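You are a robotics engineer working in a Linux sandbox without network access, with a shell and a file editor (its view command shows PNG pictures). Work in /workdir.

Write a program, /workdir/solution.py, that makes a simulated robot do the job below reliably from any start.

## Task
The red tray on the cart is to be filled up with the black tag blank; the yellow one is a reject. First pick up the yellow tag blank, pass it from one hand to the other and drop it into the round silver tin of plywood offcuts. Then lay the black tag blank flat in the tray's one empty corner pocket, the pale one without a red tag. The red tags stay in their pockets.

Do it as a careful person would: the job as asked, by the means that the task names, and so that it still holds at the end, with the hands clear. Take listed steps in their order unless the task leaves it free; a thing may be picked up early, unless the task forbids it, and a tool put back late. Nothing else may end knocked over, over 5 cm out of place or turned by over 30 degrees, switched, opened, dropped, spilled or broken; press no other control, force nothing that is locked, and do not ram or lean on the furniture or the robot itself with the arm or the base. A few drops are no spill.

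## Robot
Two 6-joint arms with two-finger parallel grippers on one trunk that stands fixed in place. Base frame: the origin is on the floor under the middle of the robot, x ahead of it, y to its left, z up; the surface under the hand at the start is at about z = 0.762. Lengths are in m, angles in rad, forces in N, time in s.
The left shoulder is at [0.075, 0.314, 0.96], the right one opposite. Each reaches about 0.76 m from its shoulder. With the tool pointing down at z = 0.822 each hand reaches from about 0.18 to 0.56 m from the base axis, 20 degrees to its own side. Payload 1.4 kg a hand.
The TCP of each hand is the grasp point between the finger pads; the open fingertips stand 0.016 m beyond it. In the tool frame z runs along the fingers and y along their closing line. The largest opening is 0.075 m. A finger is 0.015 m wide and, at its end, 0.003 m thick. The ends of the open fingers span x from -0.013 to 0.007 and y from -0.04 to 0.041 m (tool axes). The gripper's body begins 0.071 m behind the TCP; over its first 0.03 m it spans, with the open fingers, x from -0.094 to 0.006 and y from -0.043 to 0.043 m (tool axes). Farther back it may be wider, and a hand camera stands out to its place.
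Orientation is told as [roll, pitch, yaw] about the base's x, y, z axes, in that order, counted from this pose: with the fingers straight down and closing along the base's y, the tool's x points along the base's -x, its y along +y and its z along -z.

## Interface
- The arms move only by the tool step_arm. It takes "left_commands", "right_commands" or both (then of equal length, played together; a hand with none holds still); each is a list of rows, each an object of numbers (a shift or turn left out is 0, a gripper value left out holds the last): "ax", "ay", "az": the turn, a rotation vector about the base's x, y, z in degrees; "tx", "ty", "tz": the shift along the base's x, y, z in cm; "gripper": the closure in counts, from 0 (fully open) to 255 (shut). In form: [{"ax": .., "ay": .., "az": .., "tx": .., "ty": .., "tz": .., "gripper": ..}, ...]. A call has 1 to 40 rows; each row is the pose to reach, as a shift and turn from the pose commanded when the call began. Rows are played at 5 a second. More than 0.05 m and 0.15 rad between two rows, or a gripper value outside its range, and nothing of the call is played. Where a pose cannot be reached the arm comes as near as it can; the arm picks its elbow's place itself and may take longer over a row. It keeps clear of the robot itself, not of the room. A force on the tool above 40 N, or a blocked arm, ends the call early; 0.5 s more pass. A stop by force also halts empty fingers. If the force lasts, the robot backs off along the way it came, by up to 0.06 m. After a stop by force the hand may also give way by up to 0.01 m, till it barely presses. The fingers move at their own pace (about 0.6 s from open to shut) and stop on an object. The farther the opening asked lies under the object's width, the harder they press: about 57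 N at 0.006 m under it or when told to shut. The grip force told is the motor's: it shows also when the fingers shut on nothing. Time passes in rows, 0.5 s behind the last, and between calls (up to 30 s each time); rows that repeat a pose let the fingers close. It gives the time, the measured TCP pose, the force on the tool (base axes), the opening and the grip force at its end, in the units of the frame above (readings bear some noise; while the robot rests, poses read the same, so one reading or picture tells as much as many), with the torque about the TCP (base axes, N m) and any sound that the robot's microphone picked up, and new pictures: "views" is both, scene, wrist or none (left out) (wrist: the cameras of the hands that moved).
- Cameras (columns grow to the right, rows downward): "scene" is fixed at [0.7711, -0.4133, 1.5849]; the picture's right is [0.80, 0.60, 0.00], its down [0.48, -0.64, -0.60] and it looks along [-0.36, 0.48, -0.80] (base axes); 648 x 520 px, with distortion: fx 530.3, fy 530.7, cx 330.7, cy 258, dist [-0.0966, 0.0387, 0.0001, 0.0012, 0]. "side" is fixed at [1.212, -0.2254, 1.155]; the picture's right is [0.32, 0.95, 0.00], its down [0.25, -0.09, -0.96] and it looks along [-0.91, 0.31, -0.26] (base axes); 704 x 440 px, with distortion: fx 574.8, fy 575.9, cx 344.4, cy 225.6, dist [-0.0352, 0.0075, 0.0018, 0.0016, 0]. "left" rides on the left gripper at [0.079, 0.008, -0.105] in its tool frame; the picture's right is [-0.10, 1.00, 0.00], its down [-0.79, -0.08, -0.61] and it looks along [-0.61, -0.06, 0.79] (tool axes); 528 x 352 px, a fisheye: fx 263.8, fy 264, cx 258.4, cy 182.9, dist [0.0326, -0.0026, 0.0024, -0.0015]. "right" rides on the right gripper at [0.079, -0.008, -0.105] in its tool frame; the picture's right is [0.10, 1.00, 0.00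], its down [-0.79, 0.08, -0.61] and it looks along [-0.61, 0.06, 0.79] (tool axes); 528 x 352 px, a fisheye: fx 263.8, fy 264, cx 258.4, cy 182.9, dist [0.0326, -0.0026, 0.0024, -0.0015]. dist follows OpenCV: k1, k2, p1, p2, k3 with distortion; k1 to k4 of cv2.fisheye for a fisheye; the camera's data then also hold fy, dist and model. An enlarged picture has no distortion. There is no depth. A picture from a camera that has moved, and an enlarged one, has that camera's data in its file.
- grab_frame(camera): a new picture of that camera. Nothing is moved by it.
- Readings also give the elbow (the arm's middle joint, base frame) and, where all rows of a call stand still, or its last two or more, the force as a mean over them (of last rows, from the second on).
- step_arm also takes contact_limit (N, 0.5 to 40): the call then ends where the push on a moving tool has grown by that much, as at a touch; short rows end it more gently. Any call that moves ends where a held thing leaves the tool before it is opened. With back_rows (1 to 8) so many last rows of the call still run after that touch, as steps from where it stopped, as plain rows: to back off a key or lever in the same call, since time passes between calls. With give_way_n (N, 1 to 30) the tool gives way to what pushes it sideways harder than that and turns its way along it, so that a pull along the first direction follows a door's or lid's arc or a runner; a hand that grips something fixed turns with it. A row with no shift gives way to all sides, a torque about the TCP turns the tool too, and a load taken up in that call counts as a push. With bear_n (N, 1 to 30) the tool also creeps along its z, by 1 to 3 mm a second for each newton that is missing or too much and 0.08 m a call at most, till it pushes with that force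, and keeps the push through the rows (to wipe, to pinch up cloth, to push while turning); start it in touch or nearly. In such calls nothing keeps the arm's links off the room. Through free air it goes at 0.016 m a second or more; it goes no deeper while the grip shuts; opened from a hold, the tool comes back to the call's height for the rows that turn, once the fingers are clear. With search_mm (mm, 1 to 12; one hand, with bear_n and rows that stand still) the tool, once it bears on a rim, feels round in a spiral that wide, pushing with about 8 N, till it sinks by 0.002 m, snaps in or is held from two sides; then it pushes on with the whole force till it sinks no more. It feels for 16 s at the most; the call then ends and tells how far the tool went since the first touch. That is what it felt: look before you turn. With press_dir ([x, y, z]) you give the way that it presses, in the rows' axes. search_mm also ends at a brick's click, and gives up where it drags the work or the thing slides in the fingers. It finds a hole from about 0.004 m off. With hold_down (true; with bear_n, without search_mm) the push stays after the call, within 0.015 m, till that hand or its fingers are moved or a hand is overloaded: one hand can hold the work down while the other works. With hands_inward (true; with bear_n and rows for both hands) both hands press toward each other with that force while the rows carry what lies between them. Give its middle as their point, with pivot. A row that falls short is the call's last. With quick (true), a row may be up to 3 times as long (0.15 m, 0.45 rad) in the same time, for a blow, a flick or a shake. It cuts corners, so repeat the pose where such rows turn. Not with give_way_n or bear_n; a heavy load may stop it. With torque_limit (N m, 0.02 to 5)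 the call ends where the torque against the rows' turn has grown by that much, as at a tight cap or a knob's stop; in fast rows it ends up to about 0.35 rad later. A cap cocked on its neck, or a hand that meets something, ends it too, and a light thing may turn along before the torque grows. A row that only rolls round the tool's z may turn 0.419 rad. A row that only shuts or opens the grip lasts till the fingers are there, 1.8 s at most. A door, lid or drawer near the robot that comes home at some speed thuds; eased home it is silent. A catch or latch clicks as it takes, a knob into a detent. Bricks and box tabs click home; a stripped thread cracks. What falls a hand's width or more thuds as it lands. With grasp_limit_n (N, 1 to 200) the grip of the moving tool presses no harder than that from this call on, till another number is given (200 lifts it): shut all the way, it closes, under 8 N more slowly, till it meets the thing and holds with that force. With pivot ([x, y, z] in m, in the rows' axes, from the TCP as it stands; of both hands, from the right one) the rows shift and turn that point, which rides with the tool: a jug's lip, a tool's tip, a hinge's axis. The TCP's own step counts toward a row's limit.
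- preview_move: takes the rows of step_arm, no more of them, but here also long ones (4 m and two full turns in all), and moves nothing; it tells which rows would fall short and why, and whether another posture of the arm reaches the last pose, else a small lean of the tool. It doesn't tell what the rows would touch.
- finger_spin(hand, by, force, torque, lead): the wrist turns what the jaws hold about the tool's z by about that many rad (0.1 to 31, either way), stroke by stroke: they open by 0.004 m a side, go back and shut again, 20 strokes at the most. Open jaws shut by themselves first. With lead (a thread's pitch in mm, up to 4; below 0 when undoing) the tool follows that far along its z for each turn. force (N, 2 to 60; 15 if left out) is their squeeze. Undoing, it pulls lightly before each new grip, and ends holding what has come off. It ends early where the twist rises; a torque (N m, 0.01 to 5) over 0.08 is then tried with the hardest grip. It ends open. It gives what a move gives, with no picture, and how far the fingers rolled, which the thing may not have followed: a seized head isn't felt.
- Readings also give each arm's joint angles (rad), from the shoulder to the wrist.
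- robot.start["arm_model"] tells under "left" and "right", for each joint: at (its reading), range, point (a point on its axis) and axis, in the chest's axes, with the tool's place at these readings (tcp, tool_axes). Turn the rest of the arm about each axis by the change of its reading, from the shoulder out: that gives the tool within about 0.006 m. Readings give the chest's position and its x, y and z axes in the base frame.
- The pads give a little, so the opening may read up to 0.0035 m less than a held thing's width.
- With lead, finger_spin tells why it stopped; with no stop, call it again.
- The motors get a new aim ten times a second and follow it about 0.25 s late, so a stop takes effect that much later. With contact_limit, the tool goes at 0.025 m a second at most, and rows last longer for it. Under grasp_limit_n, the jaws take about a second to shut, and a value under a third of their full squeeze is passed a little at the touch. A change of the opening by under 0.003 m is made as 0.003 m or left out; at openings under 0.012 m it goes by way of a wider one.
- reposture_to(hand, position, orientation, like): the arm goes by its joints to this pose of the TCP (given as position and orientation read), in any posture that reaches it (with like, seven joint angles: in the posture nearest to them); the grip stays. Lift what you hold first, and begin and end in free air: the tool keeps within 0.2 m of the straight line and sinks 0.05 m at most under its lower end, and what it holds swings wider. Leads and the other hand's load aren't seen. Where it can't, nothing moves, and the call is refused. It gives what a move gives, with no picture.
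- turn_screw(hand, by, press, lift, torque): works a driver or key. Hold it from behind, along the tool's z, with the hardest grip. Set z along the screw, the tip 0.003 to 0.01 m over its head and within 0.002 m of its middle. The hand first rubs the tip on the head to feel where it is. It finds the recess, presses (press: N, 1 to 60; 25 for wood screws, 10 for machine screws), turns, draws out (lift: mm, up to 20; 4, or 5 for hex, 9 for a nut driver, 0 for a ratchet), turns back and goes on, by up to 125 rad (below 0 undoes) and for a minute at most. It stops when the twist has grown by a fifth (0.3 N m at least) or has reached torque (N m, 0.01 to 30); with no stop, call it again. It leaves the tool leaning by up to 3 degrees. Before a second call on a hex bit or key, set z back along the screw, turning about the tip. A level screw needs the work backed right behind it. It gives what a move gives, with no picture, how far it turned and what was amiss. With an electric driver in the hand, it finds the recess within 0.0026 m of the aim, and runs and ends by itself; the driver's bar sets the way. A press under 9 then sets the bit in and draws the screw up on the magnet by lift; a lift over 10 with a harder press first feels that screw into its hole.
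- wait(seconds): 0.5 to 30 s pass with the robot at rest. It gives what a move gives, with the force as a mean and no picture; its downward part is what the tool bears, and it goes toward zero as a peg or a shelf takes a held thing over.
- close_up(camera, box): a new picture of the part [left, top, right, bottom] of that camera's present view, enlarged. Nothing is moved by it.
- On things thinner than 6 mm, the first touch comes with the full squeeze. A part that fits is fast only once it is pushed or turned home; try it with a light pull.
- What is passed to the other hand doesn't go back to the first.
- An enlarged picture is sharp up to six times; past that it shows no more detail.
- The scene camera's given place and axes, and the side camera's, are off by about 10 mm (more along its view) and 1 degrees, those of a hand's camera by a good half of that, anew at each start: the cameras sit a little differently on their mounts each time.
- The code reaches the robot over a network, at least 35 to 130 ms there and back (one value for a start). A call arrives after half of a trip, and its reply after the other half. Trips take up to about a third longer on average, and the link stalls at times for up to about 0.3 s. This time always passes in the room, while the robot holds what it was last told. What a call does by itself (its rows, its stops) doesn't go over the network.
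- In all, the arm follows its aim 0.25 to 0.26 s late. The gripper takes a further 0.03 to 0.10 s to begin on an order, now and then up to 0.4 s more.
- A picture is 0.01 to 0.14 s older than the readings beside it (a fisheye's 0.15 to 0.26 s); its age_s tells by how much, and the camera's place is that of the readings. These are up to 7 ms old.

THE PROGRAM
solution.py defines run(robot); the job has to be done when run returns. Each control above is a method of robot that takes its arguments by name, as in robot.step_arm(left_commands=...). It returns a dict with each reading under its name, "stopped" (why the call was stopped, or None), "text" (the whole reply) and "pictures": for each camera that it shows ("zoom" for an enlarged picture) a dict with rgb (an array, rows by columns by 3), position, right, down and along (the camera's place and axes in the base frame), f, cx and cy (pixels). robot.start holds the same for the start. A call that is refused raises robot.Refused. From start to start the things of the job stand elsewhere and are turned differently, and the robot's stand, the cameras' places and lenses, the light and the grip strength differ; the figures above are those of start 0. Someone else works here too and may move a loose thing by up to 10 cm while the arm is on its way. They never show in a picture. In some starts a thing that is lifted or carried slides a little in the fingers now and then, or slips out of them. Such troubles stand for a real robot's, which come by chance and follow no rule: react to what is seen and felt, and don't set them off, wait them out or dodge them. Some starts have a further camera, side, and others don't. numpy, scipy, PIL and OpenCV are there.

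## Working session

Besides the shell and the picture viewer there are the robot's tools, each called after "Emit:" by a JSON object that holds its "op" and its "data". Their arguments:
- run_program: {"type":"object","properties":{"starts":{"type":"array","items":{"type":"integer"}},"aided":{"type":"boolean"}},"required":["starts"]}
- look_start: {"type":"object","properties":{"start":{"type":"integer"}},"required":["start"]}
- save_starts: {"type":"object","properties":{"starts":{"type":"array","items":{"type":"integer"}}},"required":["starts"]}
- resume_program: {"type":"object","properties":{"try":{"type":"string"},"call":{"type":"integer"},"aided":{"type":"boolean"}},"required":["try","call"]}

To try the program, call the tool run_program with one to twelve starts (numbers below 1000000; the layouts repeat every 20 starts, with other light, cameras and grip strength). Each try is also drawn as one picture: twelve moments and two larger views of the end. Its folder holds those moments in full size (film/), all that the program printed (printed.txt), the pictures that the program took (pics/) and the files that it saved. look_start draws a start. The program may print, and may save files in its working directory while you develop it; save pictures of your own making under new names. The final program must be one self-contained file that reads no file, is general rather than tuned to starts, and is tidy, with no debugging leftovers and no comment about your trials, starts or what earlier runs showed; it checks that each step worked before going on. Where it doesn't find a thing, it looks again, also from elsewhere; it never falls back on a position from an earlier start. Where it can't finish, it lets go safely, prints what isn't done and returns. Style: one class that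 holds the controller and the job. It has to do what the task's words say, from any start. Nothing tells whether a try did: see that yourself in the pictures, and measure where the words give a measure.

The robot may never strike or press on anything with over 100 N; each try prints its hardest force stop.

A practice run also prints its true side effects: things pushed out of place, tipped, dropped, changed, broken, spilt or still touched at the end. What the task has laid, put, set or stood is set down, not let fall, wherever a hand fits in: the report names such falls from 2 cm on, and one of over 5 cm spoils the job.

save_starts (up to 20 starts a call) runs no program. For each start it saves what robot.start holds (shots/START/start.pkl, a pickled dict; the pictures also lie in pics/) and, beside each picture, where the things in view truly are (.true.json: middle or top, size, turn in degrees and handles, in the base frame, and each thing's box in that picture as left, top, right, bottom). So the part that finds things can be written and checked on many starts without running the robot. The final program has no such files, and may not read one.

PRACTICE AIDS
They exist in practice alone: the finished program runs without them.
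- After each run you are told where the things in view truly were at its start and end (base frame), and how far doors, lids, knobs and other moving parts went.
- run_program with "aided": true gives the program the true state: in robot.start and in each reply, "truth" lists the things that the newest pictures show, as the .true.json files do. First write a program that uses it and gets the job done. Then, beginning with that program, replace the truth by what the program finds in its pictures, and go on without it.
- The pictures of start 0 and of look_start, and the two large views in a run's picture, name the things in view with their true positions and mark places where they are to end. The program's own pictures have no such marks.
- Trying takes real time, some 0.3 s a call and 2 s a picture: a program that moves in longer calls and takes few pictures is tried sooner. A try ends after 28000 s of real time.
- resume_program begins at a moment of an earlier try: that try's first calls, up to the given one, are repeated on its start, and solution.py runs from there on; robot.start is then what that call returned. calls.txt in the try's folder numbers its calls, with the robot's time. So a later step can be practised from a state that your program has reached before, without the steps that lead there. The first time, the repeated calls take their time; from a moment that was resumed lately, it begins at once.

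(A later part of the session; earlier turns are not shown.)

```bash
cd /workdir/dev && ls && wc -l p1_geom.py p3_job.py p4_task.py && cat p1_geom.py
```

```text
__pycache__
an1.py
an2.py
an3.py
an4.py
base.py
build.sh
cal3.pkl
d.sh
dbg.py
e1.py
e2.py
e3.py
e4.py
e5.py
e6.py
e7.py
e8.py
e9.py
ed.py
exp.py
fake.py
final.sh
final_v1.py
inject.py
kin.py
lg.py
lint.py
ls.py
m0.png
m12.png
m18.png
m6.png
off.py
p1_geom.py
p3_job.py
p4_task.py
reach.py
seat.pkl
show.py
sm.sh
t1.py
t10.py
t11.py
t12.py
t13.py
t14.py
t15.py
t16.py
t17.py
t18.py
t19.py
t2.py
t20.py
t21.py
t22.py
t23.py
t24.py
t25.py
t26.py
t3.py
t4.py
t5.py
t6.py
t7.py
t8.py
t9.py
trace_grasp.py
v.png
v319.png
v419.png
vis.py
w0.png
w1.png
  464 p1_geom.py
  258 p3_job.py
  554 p4_task.py
 1276 total
"""Yellow tag blank: hand to hand and into the tin. Black tag blank: into the tray's empty pocket.

The arms' readings are off by millimetres and degrees, so the fixed cameras only show where to go.
All fine work is steered by the hand cameras: what such a camera sees is kept in the base frame as
that hand reads it, and is measured again as the hand comes nearer.
"""
import contextlib
import itertools

import cv2
import numpy as np
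from scipy.ndimage import map_coordinates
from scipy.spatial.transform import Rotation

def DBG(*a, **k): pass
HANDS = ("left", "right")
SIDE = {"left": 1, "right": -1}
JOINTS = [0, 1, 3, 4, 5, 6]             # the entries of a joint reading that move
X, Y, Z = np.eye(3)
DOWN = np.diag([-1.0, 1.0, -1.0])       # tool axes at zero roll, pitch and yaw
HALF_TURN = np.diag([-1.0, -1.0, 1.0, 1.0])

# Sizes in metres. The frame of a tag or of the tray lies in its top face, with x towards its front end.
TOP = 0.762
TAG_L, TAG_W, TAG_T = 0.074, 0.046, 0.003
TRAY_L, TRAY_W, TRAY_T = 0.345, 0.257, 0.007
POCKET_L, POCKET_W = 0.077, 0.049
POCKETS = [(x, y) for x in (-0.124, -0.0413, 0.0413, 0.124) for y in (-0.0935, -0.0385, 0.0385, 0.0935)]
CORNERS = [(x, y) for x in (-0.124, 0.124) for y in (-0.0935, 0.0935)]
BEVEL = 0.0002                          # the bare rim round a tag's coloured face
TIN_R, TIN_H = 0.06, 0.07
OPENING = 0.075
TIP_Z, TIP_FRONT, TIP_BACK = 0.016, 0.006, -0.004    # the flat end of a finger, in the tool frame
TIP_PLAY = 0.002                        # a fingertip touches a surface when it looks this high over it
CARRY = 0.013                           # how high a tag is lifted at first, and the black one carried
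LEANS = np.radians([0, 5, -5, 10, -10, 15, -15, 20, -20, 25, -25, 30])


# ---------------------------------------------------------------- geometry

def rot(vector):
    angle = np.linalg.norm(vector)
    if angle < 1e-12:
        return np.eye(3)
    x, y, z = np.asarray(vector) / angle
    k = np.array([[0, -z, y], [z, 0, -x], [-y, x, 0]])
    return np.eye(3) + np.sin(angle) * k + (1 - np.cos(angle)) * k @ k


def rotvec(matrix):
    return Rotation.from_matrix(matrix).as_rotvec()


def frame(origin=(0, 0, 0), axes=None):
    pose = np.eye(4)
    pose[:3, 3] = origin
    if axes is not None:
        pose[:3, :3] = axes
    return pose


def lying(x, y, z, yaw=0.0):
    return frame((x, y, z), rot(Z * yaw))


def inv(pose):
    return frame(-pose[:3, :3].T @ pose[:3, 3], pose[:3, :3].T)


def apply(pose, points):
    return np.asarray(points) @ pose[:3, :3].T + pose[:3, 3]


def unit(vector):
    return vector / np.linalg.norm(vector)


def gap(start, end):
    """The shift and the turn, in base axes, that lead from one pose to another."""
    return end[:3, 3] - start[:3, 3], rotvec(end[:3, :3] @ start[:3, :3].T)


def moved(pose, shift=(0, 0, 0), turn=(0, 0, 0)):
    return frame(pose[:3, 3] + shift, rot(turn) @ pose[:3, :3])


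def midway(start, end):
    return moved(start, *(part / 2 for part in gap(start, end)))


def upright(pose):
    """The least turn that makes a pose level."""
    return rot(np.cross(pose[:3, 2], Z))


def outline(length, width, centre=(0, 0), z=0.0):
    corners = np.array([[-1, -1], [1, -1], [1, 1], [-1, 1]]) * [length / 2, width / 2] + centre
    return np.c_[corners, np.full(4, z)]


def edge_points(polygons, step=0.003):
    """Points along level polygons, and the normals that point to the right of each side."""
    points, normals = [], []
    for corners in polygons:
        for a, b in zip(corners, np.roll(corners, -1, axis=0)):
            length, along = np.linalg.norm(b - a), unit(b - a)
            spots = np.linspace(0.002, length - 0.002, max(2, int(length / step)))
            points.append(a + spots[:, None] * along)
            normals.append(np.tile(np.cross(along, Z), (len(spots), 1)))
    return np.vstack(points), np.vstack(normals)


TAG_EDGES = edge_points([outline(TAG_L - 2 * BEVEL, TAG_W - 2 * BEVEL)], 0.001)
TRAY_EDGES = edge_points([outline(TRAY_L, TRAY_W)]
                         + [outline(POCKET_L, POCKET_W, centre)[::-1] for centre in POCKETS])
SPOKES = np.array([rot(Z * angle) @ X for angle in np.radians(np.arange(0, 360, 3))])
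RIM_EDGES = (TIN_R * SPOKES, SPOKES)


# ---------------------------------------------------------------- pictures
# A view is a picture's dict with "pose" (camera to base) and "free" (pixels not hidden by the hand).

def camera_pose(picture):
    u, _, v = np.linalg.svd(np.c_[picture["right"], picture["down"], picture["along"]])
    return frame(picture["position"], u @ v)


def project(view, points):
    """The pixels of points given in the base frame; far outside for points behind the camera."""
    local = apply(inv(view["pose"]), points)
    depth = np.maximum(local[..., 2], 1e-4)
    x, y = local[..., 0] / depth, local[..., 1] / depth
    if "dist" in view:
        k, r = view["dist"], np.hypot(x, y) + 1e-9
        if view["model"] == "fisheye":
            t = np.arctan(r)
            scale = t * (1 + k[0] * t**2 + k[1] * t**4 + k[2] * t**6 + k[3] * t**8) / r
        else:
            r2 = np.minimum(r, 1.0) ** 2
            scale = 1 + k[0] * r2 + k[1] * r2**2
        x, y = x * scale, y * scale
    pixels = np.stack([x * view["f"] + view["cx"], y * view.get("fy", view["f"]) + view["cy"]], -1)
    return np.where(local[..., 2:] > 0.01, pixels, -1e4)


def sample(image, pixels, outside=0.0):
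    return map_coordinates(image, [pixels[..., 1], pixels[..., 0]], order=1, cval=outside)


def plan_view(view, plane, half, step):
    """The picture laid onto a plane: colours, which cells are seen, and each cell's place."""
    xs, ys = (np.arange(-h, h + step / 2, step) for h in np.broadcast_to(half, 2))
    grid = np.stack(np.meshgrid(xs, ys, [0.0]), -1)[:, :, 0]
    pixels = project(view, apply(plane, grid)).astype(np.float32)
    colours = cv2.remap(cv2.GaussianBlur(view["rgb"], (0, 0), 0.7), pixels, None, cv2.INTER_LINEAR)
    seen = cv2.remap(view["free"], pixels, None, cv2.INTER_NEAREST) > 0.5
    return colours.astype(np.float32), seen, grid


def redness(rgb):
    return rgb[..., 0].astype(np.float32) - rgb[..., 1]


def yellowness(rgb):
    return np.minimum(rgb[..., 0], rgb[..., 1]).astype(np.float32) - rgb[..., 2]


def shades(rgb):
    """Red and green on a scale that makes edges in the shade as strong as those in the light."""
    return 70 * np.log(rgb[..., :2].astype(np.float32) + 30)


def is_yellow(rgb):
    top = rgb[..., :2].max(-1).astype(np.float32)
    return (yellowness(rgb) > 0.1 * top + 8) & (np.abs(redness(rgb)) < 0.75 * yellowness(rgb))


def is_red(rgb):
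    excess = rgb[..., 0].astype(np.float32) - 1.1 * rgb[..., 1:].max(-1)
    return np.clip((excess - 12) / 30, 0, 1) * (yellowness(rgb) < 0.4 * redness(rgb))


def surroundings(image):
    return cv2.medianBlur(image.clip(0, 255).astype(np.uint8), 75).astype(np.float32)


def stencil(shapes, yaw, step):
    """An image of turned rectangles, given as (corners, value), with its origin in the middle."""
    turned = [(corners @ rot(Z * yaw).T / step, value) for corners, value in shapes]
    half = np.ceil(np.max([np.abs(corners[:, :2]).max(0) for corners, _ in turned], 0)).astype(int)
    image = np.zeros((2 * half[1] + 1, 2 * half[0] + 1), np.float32)
    for corners, value in turned:
        cv2.fillConvexPoly(image, np.round((corners[:, :2] + half) * 16).astype(np.int32), value, shift=4)
    return image


def correlate(image, kernel):
    return cv2.filter2D(image.astype(np.float32), -1, kernel, borderType=cv2.BORDER_CONSTANT)


def best_place(score, degrees, plane, grid):
    """The pose on a plane where score(yaw), an image over the grid, is highest, and that score."""
    best = (-np.inf, None)
    for yaw in np.radians(np.arange(0, 180, degrees)):
        scores = score(yaw)
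        cell = np.unravel_index(scores.argmax(), scores.shape)
        if scores[cell] > best[0]:
            best = (float(scores[cell]), plane @ lying(*grid[cell], yaw))
    return best[1], best[0]


def spot_tag(view, colour, plane, half):
    """The rough pose on a plane of the yellow or black tag, or of the pale pocket; else None."""
    step = 0.002
    rgb, seen, grid = plan_view(view, plane, half, step)
    tint = redness(rgb) / (rgb[..., 0] + 20)        # a red tag keeps some of it even in glare
    neutral, level = np.clip(1 - 10 * tint, 0, 1), rgb.max(-1)
    if colour == "yellow":
        faint = np.clip((yellowness(rgb) - surroundings(yellowness(rgb)) - 6) / 8, 0, 1)
        inside = outside = seen * np.maximum(is_yellow(rgb), faint * (level > 180) * (tint < 0.06))
    elif colour == "pale":
        inside, outside = neutral * (level > 75), ~seen | (neutral > 0)
    else:
        shade = level / (surroundings(level) + 1)
        dark = np.clip((0.9 - shade) / 0.25, 0, 1) * (1 - is_red(rgb))
        shining = neutral * (shade < 1) * (cv2.blur(neutral, (60, 60)) < 0.48)
        inside = outside = seen * np.maximum(dark, shining)

    def score(yaw):
        body = stencil([(outline(TAG_L - 0.004, TAG_W - 0.004), 1)], yaw, step)
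        ring = stencil([(outline(TAG_L + 0.028, TAG_W + 0.028), 1),
                        (outline(TAG_L + 0.008, TAG_W + 0.008), 0)], yaw, step)
        return (correlate(seen * (inside + np.minimum(2.0 * inside - 1, 0)), body) / body.sum()
                + 1.5 * (correlate(1.0 - outside, ring) / ring.sum() - 1))

    pose, value = best_place(score, 4, plane, grid)
    return pose if value > 0.4 else None


def spot_held(view, guess):
    """Rough poses of the yellow tag in the air: the guess, tilted in several ways, laid over the yellow patch."""
    def middle_and_length(mask):
        pixels = np.argwhere(mask)[:, ::-1]
        return pixels.mean(0), np.sqrt(np.linalg.eigvalsh(np.cov(pixels.T))[1])

    mask = cv2.morphologyEx((is_yellow(view["rgb"]) * view["free"]).astype(np.uint8), cv2.MORPH_OPEN, np.ones((5, 5)))
    count, labels, stats, _ = cv2.connectedComponentsWithStats(mask)
    if count < 2:
        return []
    middle, length = middle_and_length(labels == 1 + stats[1:, cv2.CC_STAT_AREA].argmax())
    poses, eye = [], view["pose"][:3, 3]
    for tilt in [(0, 0, 0), *(0.14 * np.eye(3)), *(-0.14 * np.eye(3))]:
        pose = guess @ frame(axes=rot(tilt))
        corners = project(view, apply(pose, outline(TAG_L, TAG_W))).round().astype(np.int32)
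        drawn = cv2.fillConvexPoly(np.zeros_like(mask), corners, 1)
        if drawn.sum() > 50:
            now, span = middle_and_length(drawn)
            swing = rot(np.cross(sight_line(view, now), sight_line(view, middle)))
            poses += [frame(eye + swing @ (pose[:3, 3] - eye) * scale, pose[:3, :3])
                      for scale in (1, np.clip(span / length, 0.88, 1.12))]
    return poses


def spot_tray(view):
    """The rough pose of the tray on the cart, or None."""
    step, plane = 0.003, lying(0.5, 0, TOP + TRAY_T)
    rgb, seen, grid = plan_view(view, plane, (0.4, 0.8), step)
    evidence = seen * (is_red(rgb) - 0.25)
    shapes = [(outline(TRAY_L + 0.06, TRAY_W + 0.06), -1), (outline(TRAY_L, TRAY_W), 1)]
    pose, value = best_place(lambda yaw: correlate(evidence, stencil(shapes, yaw, step)), 3, plane, grid)
    return pose if value * step**2 > 0.1 * TRAY_L * TRAY_W else None


def ring_support(view, plane, half, step):
    """For each cell of a plane, how well the picture's edges follow the tin's circle round it."""
    rgb, seen, grid = plan_view(view, plane, half, step)
    seen = cv2.erode(seen.astype(np.uint8), np.ones((5, 5), np.uint8))
    grey = np.log(rgb.mean(-1) + 20)
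    gx, gy = (cv2.Sobel(grey, cv2.CV_32F, *order) / 8 for order in ((1, 0), (0, 1)))
    size = np.hypot(gx, gy) + 1e-6
    weight = seen * np.minimum(size / 0.04, 1) / size**2
    u, v = np.meshgrid(*[np.arange(-0.07, 0.0701, step)] * 2)
    ring, angle = np.exp(-0.5 * ((np.hypot(u, v) - TIN_R) / 0.002) ** 2), np.arctan2(v, u)
    support = (correlate(weight * (gx**2 - gy**2), ring * np.cos(2 * angle))
               + correlate(weight * 2 * gx * gy, ring * np.sin(2 * angle)))
    return support / ring.sum(), rgb, grid


def spot_tin(view, centre, half):
    """The rough pose of the tin's rim, or None: a ring over a ring, with plywood colours seen through it."""
    step, half, rim_plane = 0.002, np.add(half, TIN_R), frame(centre)
    rim, rgb, grid = ring_support(view, rim_plane, half, step)
    foot = cv2.dilate(ring_support(view, moved(rim_plane, -Z * TIN_H), half, step)[0], np.ones((7, 7)))
    wood = (rgb[..., 0] - rgb[..., 2] > 0.2 * rgb[..., 0] + 4) & (yellowness(rgb) > 0.6 * redness(rgb))
    share = cv2.blur(wood.astype(np.float32), (45, 45))
    score = rim * (0.6 + 0.8 * np.clip(foot, 0, 0.5)) * (0.6 + 0.4 * np.minimum(share / 0.04, 1))
    cell = np.unravel_index(score.argmax(), score.shape)
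    return frame(grid[cell] + centre) if score[cell] > 0.36 else None


def white_gains(rgb):
    """The factors that make the picture's grey things grey."""
    pixels = rgb.reshape(-1, 3).astype(np.float32)
    top = pixels.max(1)
    grey = pixels[(top > 70) & (top < 245) & (pixels.min(1) > 0.6 * top)]
    if len(grey) < 500:
        return np.ones(3)
    return 1 / np.median(grey / grey.mean(1, keepdims=True), 0)


def find_edges(view, image, pose, edges, reach, least, kind):
    """The image's edges within reach of a model's edge points.

    kind tells which is meant: the steepest "fall" outwards or, in an image of several layers, the
    steepest "change" or the "first" clear one.
    """
    points, normals = edges
    pixels = project(view, apply(pose, points))
    along = project(view, apply(pose, points + 1e-4 * np.cross(normals, Z))) - pixels
    outward = project(view, apply(pose, points + 1e-4 * normals)) - pixels
    across = np.c_[along[:, 1], -along[:, 0]] / (np.linalg.norm(along, axis=1, keepdims=True) + 1e-12)
    scale = (across * outward).sum(1) * 1e4
    across, scale = across * np.sign(scale)[:, None], np.abs(scale)
    shown = sample(view["free"], pixels) > 0.99
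    if not shown.any():
        return shown, shown, pixels, across, scale
    span = np.clip(reach * scale, 2, 90)[:, None]
    steps = np.arange(-int(span[shown].max()) - 2.0, int(span[shown].max()) + 3)
    lines = pixels[:, None] + steps[:, None] * across[:, None]
    profiles = np.array([sample(layer, lines, np.nan) for layer in cv2.split(image)])
    falls, steps = np.nan_to_num(profiles[..., :-2] - profiles[..., 2:]), steps[1:-1]
    fall = falls[0] if kind == "fall" else np.linalg.norm(falls, axis=0)
    if kind == "first":
        merit = np.minimum(fall, 12) * (1 - 0.2 * steps / span)
    else:
        merit = fall * (1 - 0.6 * (steps / span) ** 2)
    merit = (merit * (np.abs(steps) <= span))[:, 1:-1] * (fall[:, 1:-1] >= np.maximum(fall[:, :-2], fall[:, 2:]))
    rows, peak = np.arange(len(points)), merit.argmax(1) + 1
    a, b, c = (fall[rows, peak + k] for k in (-1, 0, 1))
    offset = steps[peak] + np.clip(0.5 * (a - c) / np.minimum(a - 2 * b + c, -1e-6), -1, 1)
    found = pixels + offset[:, None] * across
    good = shown & (merit.max(1) > least) & (sample(view["free"], found) > 0.99)
    return shown, good, found, across, scale


def fit_edges(view, image, pose, edges, reaches, slack, least=6.0, kind="fall"):
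    """Moves a model until its edges lie on those of the image.

    slack tells how far the given pose may be off: along and about its own three axes. Returns the
    new pose, which edge points are in clear sight (not tiny and far off) and which lie on an edge.
    """
    image = cv2.GaussianBlur(image, (0, 0), 0.8)
    start, change, stiffness = pose, np.zeros(6), 1 / np.square(slack)

    def posed(twist):
        return start @ frame(twist[:3], rot(twist[3:]))

    for reach in reaches:
        shown, good, found, across, scale = find_edges(view, image, posed(change), edges, reach, least, kind)
        if good.sum() < 20:
            return pose, shown, good & False

        def misses(twist):
            pixels = project(view, apply(posed(twist), edges[0][good]))
            return ((pixels - found[good]) * across[good]).sum(1)

        width = max(1.0, 0.5 * reach * np.median(scale[good]))
        miss = misses(change)
        slope = np.array([(misses(change + nudge) - miss) / 1e-5 for nudge in np.eye(6) * 1e-5]).T
        for _ in range(4):
            weight = 0.1 / (1 + (miss / width) ** 2) ** 2
            step = np.linalg.solve(slope.T @ (slope * weight[:, None]) + np.diag(stiffness),
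                                   -slope.T @ (weight * miss) - stiffness * change)
            change, miss = change + step, miss + slope @ step
    good[good] = np.abs(miss) < np.maximum(1.0, 0.0004 * scale[good])
    return posed(change), shown & (scale > 700), good


def fit_tag(view, colour, *guesses, fixed=False):
    """The exact pose of a tag that is near one of the guesses, or None. A fixed guess is only checked."""
    image, kind = (yellowness(view["rgb"]), "fall") if colour == "yellow" else (shades(view["rgb"]), "first")
    slack, reaches = np.array((0.02, 0.02, 0.02, 0.1, 0.1, 0.2)), (0.008, 0.004, 0.002, 0.001, 0.001)
    if fixed:
        slack, reaches = slack * 1e-5, reaches[-1:]
    fits = [fit_edges(view, image, guess, TAG_EDGES, reaches, slack, 3.0, kind) for guess in guesses]
    if not fits:
        return None
    pose, shown, good = max(fits, key=lambda fit: fit[2].sum())
    sides = [TAG_EDGES[1] @ normal > 0.5 for normal in (X, Y, -X, -Y)]
    fair = good.sum() > 0.65 * shown.sum() and all(good[side].sum() > (15 if fixed else 8) for side in sides)
    DBG("  tag", colour, "fixed" * fixed, shown.sum(), [int(good[side].sum()) for side in sides], fair, [int(f[2].sum()) for f in fits] if len(fits) > 1 else "", view=view, tag=pose)
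    return pose if fair else None


def fit_tray(view, guess, span=0.007):
    """The exact pose of the tray, or None. Its ribs are alike, so shifts of the guess up to span are tried."""
    image, slack, reaches = redness(view["rgb"]), (0.02, 0.02, 0.02, 0.1, 0.1, 0.1), (0.004, 0.003, 0.002, 0.001, 0.001)
    best = fit_edges(view, image, guess, TRAY_EDGES, reaches, slack)
    for way, most in ((Y, span), (X, span), (Y, 0.007)):
        shifts = [sign * size for size in np.arange(0.007, most + 0.001, 0.007) for sign in (1, -1)]
        fits = [fit_edges(view, image, best[0] @ frame(way * shift), TRAY_EDGES, reaches, slack) for shift in shifts]
        best = max([best] + fits, key=lambda fit: fit[2].sum())
    pose, shown, good = best
    ways = [shown & (np.abs(TRAY_EDGES[1] @ normal) > 0.5) for normal in (X, Y)]
    fair = all(good[way].sum() > max(25, 0.4 * way.sum()) for way in ways)
    DBG("  tray", [(int(good[way].sum()), int(shown[way].sum())) for way in ways], fair, view=view, tray=pose)
    return pose if fair else None


def fit_tin(view, *guesses):
    """The exact pose of the tin's rim, or None. Each guess is tried nearer, farther and shifted, too."""
    image, eye = shades(view["rgb"]), view["pose"][:3, 3]
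    slack, reaches = (0.02, 0.02, 0.02, 0.1, 0.1, 0.001), (0.01, 0.006, 0.004, 0.002, 0.001)
    starts = [frame(eye + (guess[:3, 3] - eye) * scale + shift, guess[:3, :3]) for guess in guesses
              for scale in (1, 0.94, 1.06) for shift in 0.007 * np.array([0 * X, X, Y, -X, -Y])]
    fits = [fit_edges(view, image, start, RIM_EDGES, reaches, slack, 4.0, "change") for start in starts]
    fits = [fit for fit in fits if fit[0][2, 3] > TOP + TIN_H / 3]      # a lower circle is its foot
    if not fits:
        return None
    pose, shown, good = max(fits, key=lambda fit: fit[2].sum())
    fair = good.sum() > max(50, 0.7 * shown.sum()) and pose[2, 2] > 0.96
    DBG("  tin", pose[:3, 3] * 1000, np.degrees(pose[:2, 2]), good.sum(), shown.sum(), fair, view=view, points=apply(pose, RIM_EDGES[0]))
    return pose if fair else None


def same_way(pose, like):
    """The pose, or its twin after half a turn, whichever points more like another one."""
    return pose if pose[:3, 0] @ like[:3, 0] >= 0 else pose @ HALF_TURN


def finger_end(view, other, near):
    """The pixel of a fingertip's front corner: what is dark near there, but not in the other view."""
    pixel = project(view, near)
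    upward = unit(project(view, near + 0.001 * view["tool"][:3, 0]) - pixel)
    size = view["f"] / 0.14
    here, there = (cv2.GaussianBlur(v["rgb"][..., 0].astype(np.float32), (0, 0), 0.8) for v in (view, other))
    sideways, up = np.meshgrid(np.arange(-0.016 * size, 0.016 * size, 0.5),
                               np.arange(-0.022 * size, 0.016 * size, 0.5))
    pixels = pixel + up[..., None] * upward + sideways[..., None] * [upward[1], -upward[0]]
    dark = sample(here, pixels, 255) < 0.66 * sample(there, pixels)
    count, labels, stats, _ = cv2.connectedComponentsWithStats(dark.astype(np.uint8))
    if count < 2:
        return None
    finger = labels == 1 + stats[1:, cv2.CC_STAT_AREA].argmax()
    end = up[finger].max()
    middle = sideways[finger & (up > end - 0.0006 * size)].mean()
    return pixel + end * upward + middle * np.array([upward[1], -upward[0]])


def sight_line(view, pixel):
    """The direction, in the base frame, of a pixel of an enlarged picture."""
    return view["pose"][:3, :3] @ unit(np.r_[(pixel - (view["cx"], view["cy"])) / view["f"], 1])


def hand_parts(opening):
    """Convex parts that cover the fingers and the gripper's body, in the tool frame."""
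    inner = opening / 2
    tip = [(x, inner + y, TIP_Z) for x in (TIP_BACK, TIP_FRONT) for y in (0, 0.003)]
    knuckle = [(x, inner + y, -0.008) for x in (-0.026, 0.008) for y in (0, 0.009)]
    root = [(x, inner + y, -0.04) for x in (-0.065, 0.01) for y in (0, 0.026)]
    slide = [(x, inner + y, -0.06) for x in (-0.094, 0.01) for y in (0, 0.03)]
    body = [(x, y, z) for x in (-0.094, -0.02) for y in (-0.06, 0.06) for z in (-0.09, -0.044)]
    finger = [np.array(part) for part in (tip + knuckle, knuckle + root, root + slide)]
    return finger + [part * (1, -1, 1) for part in finger] + [np.array(body)]
```

```bash
cd /workdir/dev && cat p3_job.py
```

```text
def crowding(pose, tin):
    """How far the gripper, at this pose, would reach into the space round the tin."""
    points = apply(inv(tin) @ pose, np.vstack(hand_parts(0.03) + hand_parts(0.06)))
    return max(0, np.minimum(TIN_R + 0.015 - np.hypot(*points.T[:2]), 0.01 - points[:, 2]).max())


def grasp_pose(tag, lean):
    """The tool pose that takes a lying tag by its long edges, with the fingertips on the surface under it.

    The camera stands over the tag's front end; a lean above zero lowers it.
    """
    axes = np.diag([1.0, -1.0, -1.0]) @ rot(-Y * lean)
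    corner = np.array([np.interp(lean, (-0.05, 0.05), (TIP_BACK, TIP_FRONT)), 0, TIP_Z])
    return tag @ frame(Z * (TIP_PLAY - TAG_T) - axes @ corner, axes)


def pinch_pose(tag, side, away=0.0):
    """The tool pose that pinches the faces of a tag's front end; side (1 or -1) is the camera's side.

    As away grows to 1, the hand draws back and tilts, so that its camera sees the tag's top face.
    """
    return (tag @ frame((TAG_L / 2 + TIP_Z - 0.02 + 0.08 * away, 0.003 * side, 0.04 * away - TAG_T / 2))
            @ frame(axes=rot(-Y * 0.6 * away) @ np.c_[Y * side, -Z * side, -X]))


def seating(pocket, tag):
    """How far a tag's corners stay inside the pocket's edges, and how high their top stands over the tray."""
    corners = apply(inv(pocket) @ tag, outline(TAG_L, TAG_W))
    return ((POCKET_L / 2, POCKET_W / 2) - np.abs(corners[:, :2])).min(), corners[:, 2]


class TagJob:
    """The controller of both arms and the job. A step that cannot be done raises RuntimeError."""

    def __init__(self, robot):
        self.robot = robot
        self.state = robot.start
        self.lenses = robot.start["pictures"]
        self.gains = {name: white_gains(picture["rgb"]) for name, picture in self.lenses.items()}
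        self.aim = {hand: self.tool(hand) for hand in HANDS}
        self.mount = {hand: inv(self.tool(hand)) @ camera_pose(self.lenses[hand]) for hand in HANDS}
        self.mount_error = {hand: np.eye(4) for hand in HANDS}
        self.chain = {hand: self.read_chain(hand) for hand in HANDS}
        self.tray = self.corner = self.tin = None

    # ------------------------------------------------------------ readings and kinematics

    def tool(self, hand):
        axes = Rotation.from_euler("xyz", self.state[hand + "_orientation"]).as_matrix() @ DOWN
        return frame(self.state[hand + "_position"], axes)

    def joints(self, hand):
        return np.array(self.state[hand + "_joint angles"])[JOINTS]

    def opening(self, hand):
        return self.state[hand + "_grip_width"]

    def read_chain(self, hand):
        model = self.robot.start["arm_model"][hand]
        chest = frame(self.state["chest position"], np.transpose(self.state["chest axes"]))
        chain = {key: np.array(model[key])[JOINTS] for key in ("at", "range", "point", "axis")}
        chain["point"] = apply(chest, chain["point"])
        chain["axis"] = np.array([unit(chest[:3, :3] @ axis) for axis in chain["axis"]])
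        chain["tool"] = chest @ frame(model["tcp"], Rotation.from_matrix(np.transpose(model["tool_axes"])).as_matrix())
        return chain

    def forward(self, hand, joints):
        """The tool pose at these joint angles, and how each joint shifts and turns it."""
        chain, link, points, axes = self.chain[hand], np.eye(4), [], []
        for point, axis, angle in zip(chain["point"], chain["axis"], joints - chain["at"]):
            points.append(apply(link, point))
            axes.append(link[:3, :3] @ axis)
            turn = rot(axis * angle)
            link = link @ frame(point - turn @ point, turn)
        pose = link @ chain["tool"]
        return pose, np.vstack([np.cross(axes, pose[:3, 3] - points).T, np.transpose(axes)])

    def inverse(self, hand, pose, seed=None):
        """Joint angles for a tool pose, and how far they stay from the limits (below 0: out of reach)."""
        chain = self.chain[hand]
        if seed is None:
            offset = pose[:3, 3] - chain["point"][0]
            seed = np.array([np.arctan2(offset[1], offset[0]) * chain["axis"][0][2], 0.7, 1.2, 1.0, 1.57, 0])
            roll = rotvec(self.forward(hand, seed)[0][:3, :3].T @ pose[:3, :3])[2]
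            seed[5] = roll * chain["axis"][5] @ chain["tool"][:3, 2]
        joints, weights = seed.copy(), np.repeat([1, 0.2], 3)
        for _ in range(30):
            reached, slopes = self.forward(hand, joints)
            miss, slopes = np.concatenate(gap(reached, pose)) * weights, slopes * weights[:, None]
            if np.linalg.norm(miss) < 2e-5:
                room = np.minimum(joints - chain["range"][:, 0], chain["range"][:, 1] - joints)
                return joints, min(room.min(), 0.5 * (joints[2] - 0.15))
            step = np.linalg.solve(slopes.T @ slopes + 1e-5 * np.eye(6), slopes.T @ miss)
            joints += step * min(1, 0.4 / np.abs(step).max())
            joints[2] = max(joints[2], 0.05)
        return joints, -1.0

    def room(self, hand, *poses):
        return min(self.inverse(hand, pose)[1] for pose in poses)

    # ------------------------------------------------------------ motion

    def play(self, paths, grips=None, **options):
        """Sends lists of tool poses, one a row, for one or both hands. Tells whether all were played."""
        count = max(map(len, paths.values()))
        for first in range(0, count, 40):
            commands, ends = {}, {}
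            for hand, path in paths.items():
                rows = commands[hand + "_commands"] = []
                for index in range(first, min(first + 40, count)):
                    ends[hand] = path[min(index, len(path) - 1)]
                    shift, turn = gap(self.aim[hand], ends[hand])
                    values = np.r_[shift * 100, np.degrees(turn)].tolist()
                    rows.append(dict(zip(("tx", "ty", "tz", "ax", "ay", "az"), values)))
                    if grips and hand in grips:
                        rows[-1]["gripper"] = round(255 * (1 - grips[hand] / OPENING))
            self.state = self.robot.step_arm(**commands, **options)
            if self.state["stopped"]:
                DBG("STOPPED", self.state["stopped"], self.state["text"][:300])
                self.aim.update({hand: self.tool(hand) for hand in paths})
                return False
            self.aim.update(ends)
        return True

    def grip(self, hand, opening, rows=5):
        return self.play({hand: [self.aim[hand]] * rows}, {hand: opening})

    def straight(self, start, end, step=0.02):
        shift, turn = gap(start, end)
        count = int(max(np.linalg.norm(shift) / step, np.linalg.norm(turn) / 0.1)) + 1
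        return [moved(start, shift * k, turn * k) for k in np.arange(1, count + 1) / count]

    def swing(self, hand, pose):
        """A path on which all joints turn evenly, easing in and out."""
        start, _ = self.inverse(hand, self.aim[hand], self.joints(hand))
        end, room = self.inverse(hand, pose)
        if room < 0:
            raise RuntimeError(f"a pose is out of the {hand} hand's reach")
        coarse = [self.forward(hand, start + (end - start) * k)[0] for k in np.linspace(0, 1, 11)]
        steps = np.array([np.linalg.norm(gap(a, b), axis=1) for a, b in zip(coarse, coarse[1:])])
        count = int((10 * steps.max(0) / (0.028, 0.09)).max()) + 2
        eased = 0.5 - 0.5 * np.cos(np.pi * np.arange(1, count + 1) / count)
        return [self.forward(hand, start + (end - start) * k)[0] for k in eased]

    def travel(self, **poses):
        return self.play({hand: self.swing(hand, pose) for hand, pose in poses.items()})

    def nudge(self, hand, shift, turn=(0, 0, 0), step=0.02, **options):
        """Shifts and turns a hand's aim."""
        return self.play({hand: self.straight(self.aim[hand], moved(self.aim[hand], shift, turn), step)}, **options)

    def reach(self, hand, pose, within=0.003, tries=4, step=0.02):
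        """Goes straight to a pose and pushes on till the readings, which trail the aim, are there."""
        for _ in range(tries):
            shift, turn = gap(self.tool(hand), pose)
            if max(np.linalg.norm(shift), 0.06 * np.linalg.norm(turn)) < within:
                break
            if not self.nudge(hand, shift, turn, step):
                return False
        return True

    def advance(self, hand, pose, thing, within=0.003, tries=4):
        """Reaches a pose that was measured from a level thing. Returns where that should show now, or None.

        How much the thing seems to be tilted tells how the hand's readings are askew.
        """
        shift = pose[:3, 3] - self.tool(hand)[:3, 3]
        drift = upright(thing) @ shift - shift
        return moved(thing, drift) if self.reach(hand, moved(pose, drift), within, tries, 0.015) else None

    def rise(self, hand, height=0.89):
        """Lifts a hand straight up, as far towards this height as it reaches."""
        start = self.tool(hand)
        for share in (1.0, 0.7, 0.4):
            pose = moved(start, Z * share * (height - start[2, 3]))
            if height > start[2, 3] and self.inverse(hand, pose, self.joints(hand))[1] > 0:
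                self.play({hand: self.straight(self.aim[hand], pose)})
                return

    def hover(self, hand, pose, height):
        """Travels to a pose above the given one, drawn back towards the shoulder as far as is needed."""
        inward = unit((self.chain[hand]["point"][0] - pose[:3, 3]) * (1, 1, 0))
        for back in np.arange(0, 0.13, 0.02):
            above = moved(pose, Z * height + inward * back)
            if self.room(hand, above) > 0.05:
                break
        return self.travel(**{hand: above})

    def park(self, *hands):
        """Takes hands up and aside, out of the fixed cameras' way."""
        for hand in hands:
            self.rise(hand)
        for _ in range(2):
            if self.travel(**{hand: frame((0.19, 0.51 * SIDE[hand], 1.02), DOWN) for hand in hands}):
                break

    # ------------------------------------------------------------ cameras

    def view(self, camera, picture):
        """A picture with its colours balanced, its camera's pose put right and the own hand masked."""
        view = dict(picture, pose=camera_pose(picture), free=np.ones(picture["rgb"].shape[:2], np.float32),
                    rgb=(picture["rgb"] * self.gains[camera]).astype(np.float32))
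        if camera in HANDS:
            view["tool"] = self.tool(camera)
            view["pose"] = view["tool"] @ self.mount_error[camera] @ self.mount[camera]
            for part in hand_parts(self.opening(camera)):
                self.hide(view, apply(view["tool"], part))
        return view

    @staticmethod
    def hide(view, points):
        pixels = project(view, points)
        hull = cv2.convexHull(pixels[pixels[:, 0] > -1e4].clip(-5000, 5000).astype(np.int32))
        if hull is not None:
            cv2.fillConvexPoly(view["free"], hull, 0)
            cv2.polylines(view["free"], [hull], True, 0, 2 + int(view["f"] / 150))

    def look(self, camera):
        return self.view(camera, self.robot.grab_frame(camera=camera)["pictures"][camera])

    def look_at(self, hand, points):
        """An enlarged picture from a hand's camera that takes in these points."""
        lens = dict(self.lenses[hand], pose=self.tool(hand) @ self.mount_error[hand] @ self.mount[hand])
        height, width = lens["rgb"].shape[:2]
        pixels = project(lens, points)
        low = np.clip(pixels.min(0), (90, 10), (width - 150, height - 70))
        high = np.clip(pixels.max(0), low + 50, (width - 90, height - 10))
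        box = np.r_[low, high].round().astype(int).tolist()
        return self.view(hand, self.robot.close_up(camera=hand, box=box)["pictures"]["zoom"])

    def calibrate(self, hand):
        """Finds where a hand's camera truly sits, from its fingertips when shut and when open."""
        window = apply(self.tool(hand), outline(0.03, 0.125, z=TIP_Z))
        self.grip(hand, 0)
        shut = self.look_at(hand, window)
        self.grip(hand, OPENING)
        wide = self.look_at(hand, window)
        half = self.opening(hand) / 2 + 0.00165
        tips = np.array([(TIP_FRONT, y, TIP_Z) for y in (-half, 0, half)])
        pairs = ((wide, shut), (shut, wide), (wide, shut))
        pixels = [finger_end(*pair, apply(pair[0]["tool"], tip)) for pair, tip in zip(pairs, tips)]
        if any(pixel is None for pixel in pixels):
            return False
        lines = np.array([view["tool"][:3, :3].T @ sight_line(view, pixel) for (view, _), pixel in zip(pairs, pixels)])
        eye = (self.mount_error[hand] @ self.mount[hand])[:3, 3]
        system = np.vstack([np.c_[np.cross(line, np.eye(3)).T, np.cross(line, np.cross(lines[1], tip - tips[1]))]
                            for line, tip in zip(lines, tips)])
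        wanted = np.concatenate([np.cross(line, tip - eye) for line, tip in zip(lines, tips)])
        answer = np.linalg.lstsq(system, wanted, rcond=None)[0]
        residue = np.abs(system @ answer - wanted).max()
        DBG("calib", hand, answer[:3] * 1000, np.degrees(answer[3]), residue * 1000, views=(shut, wide), pixels=pixels)
        if residue > 0.00035 or np.linalg.norm(answer[:3]) > 0.035 or abs(answer[3]) > 0.04:
            return False
        turn = rot(lines[1] * answer[3])
        self.mount_error[hand] = frame(eye + answer[:3] - turn @ eye, turn) @ self.mount_error[hand]
        return True
```

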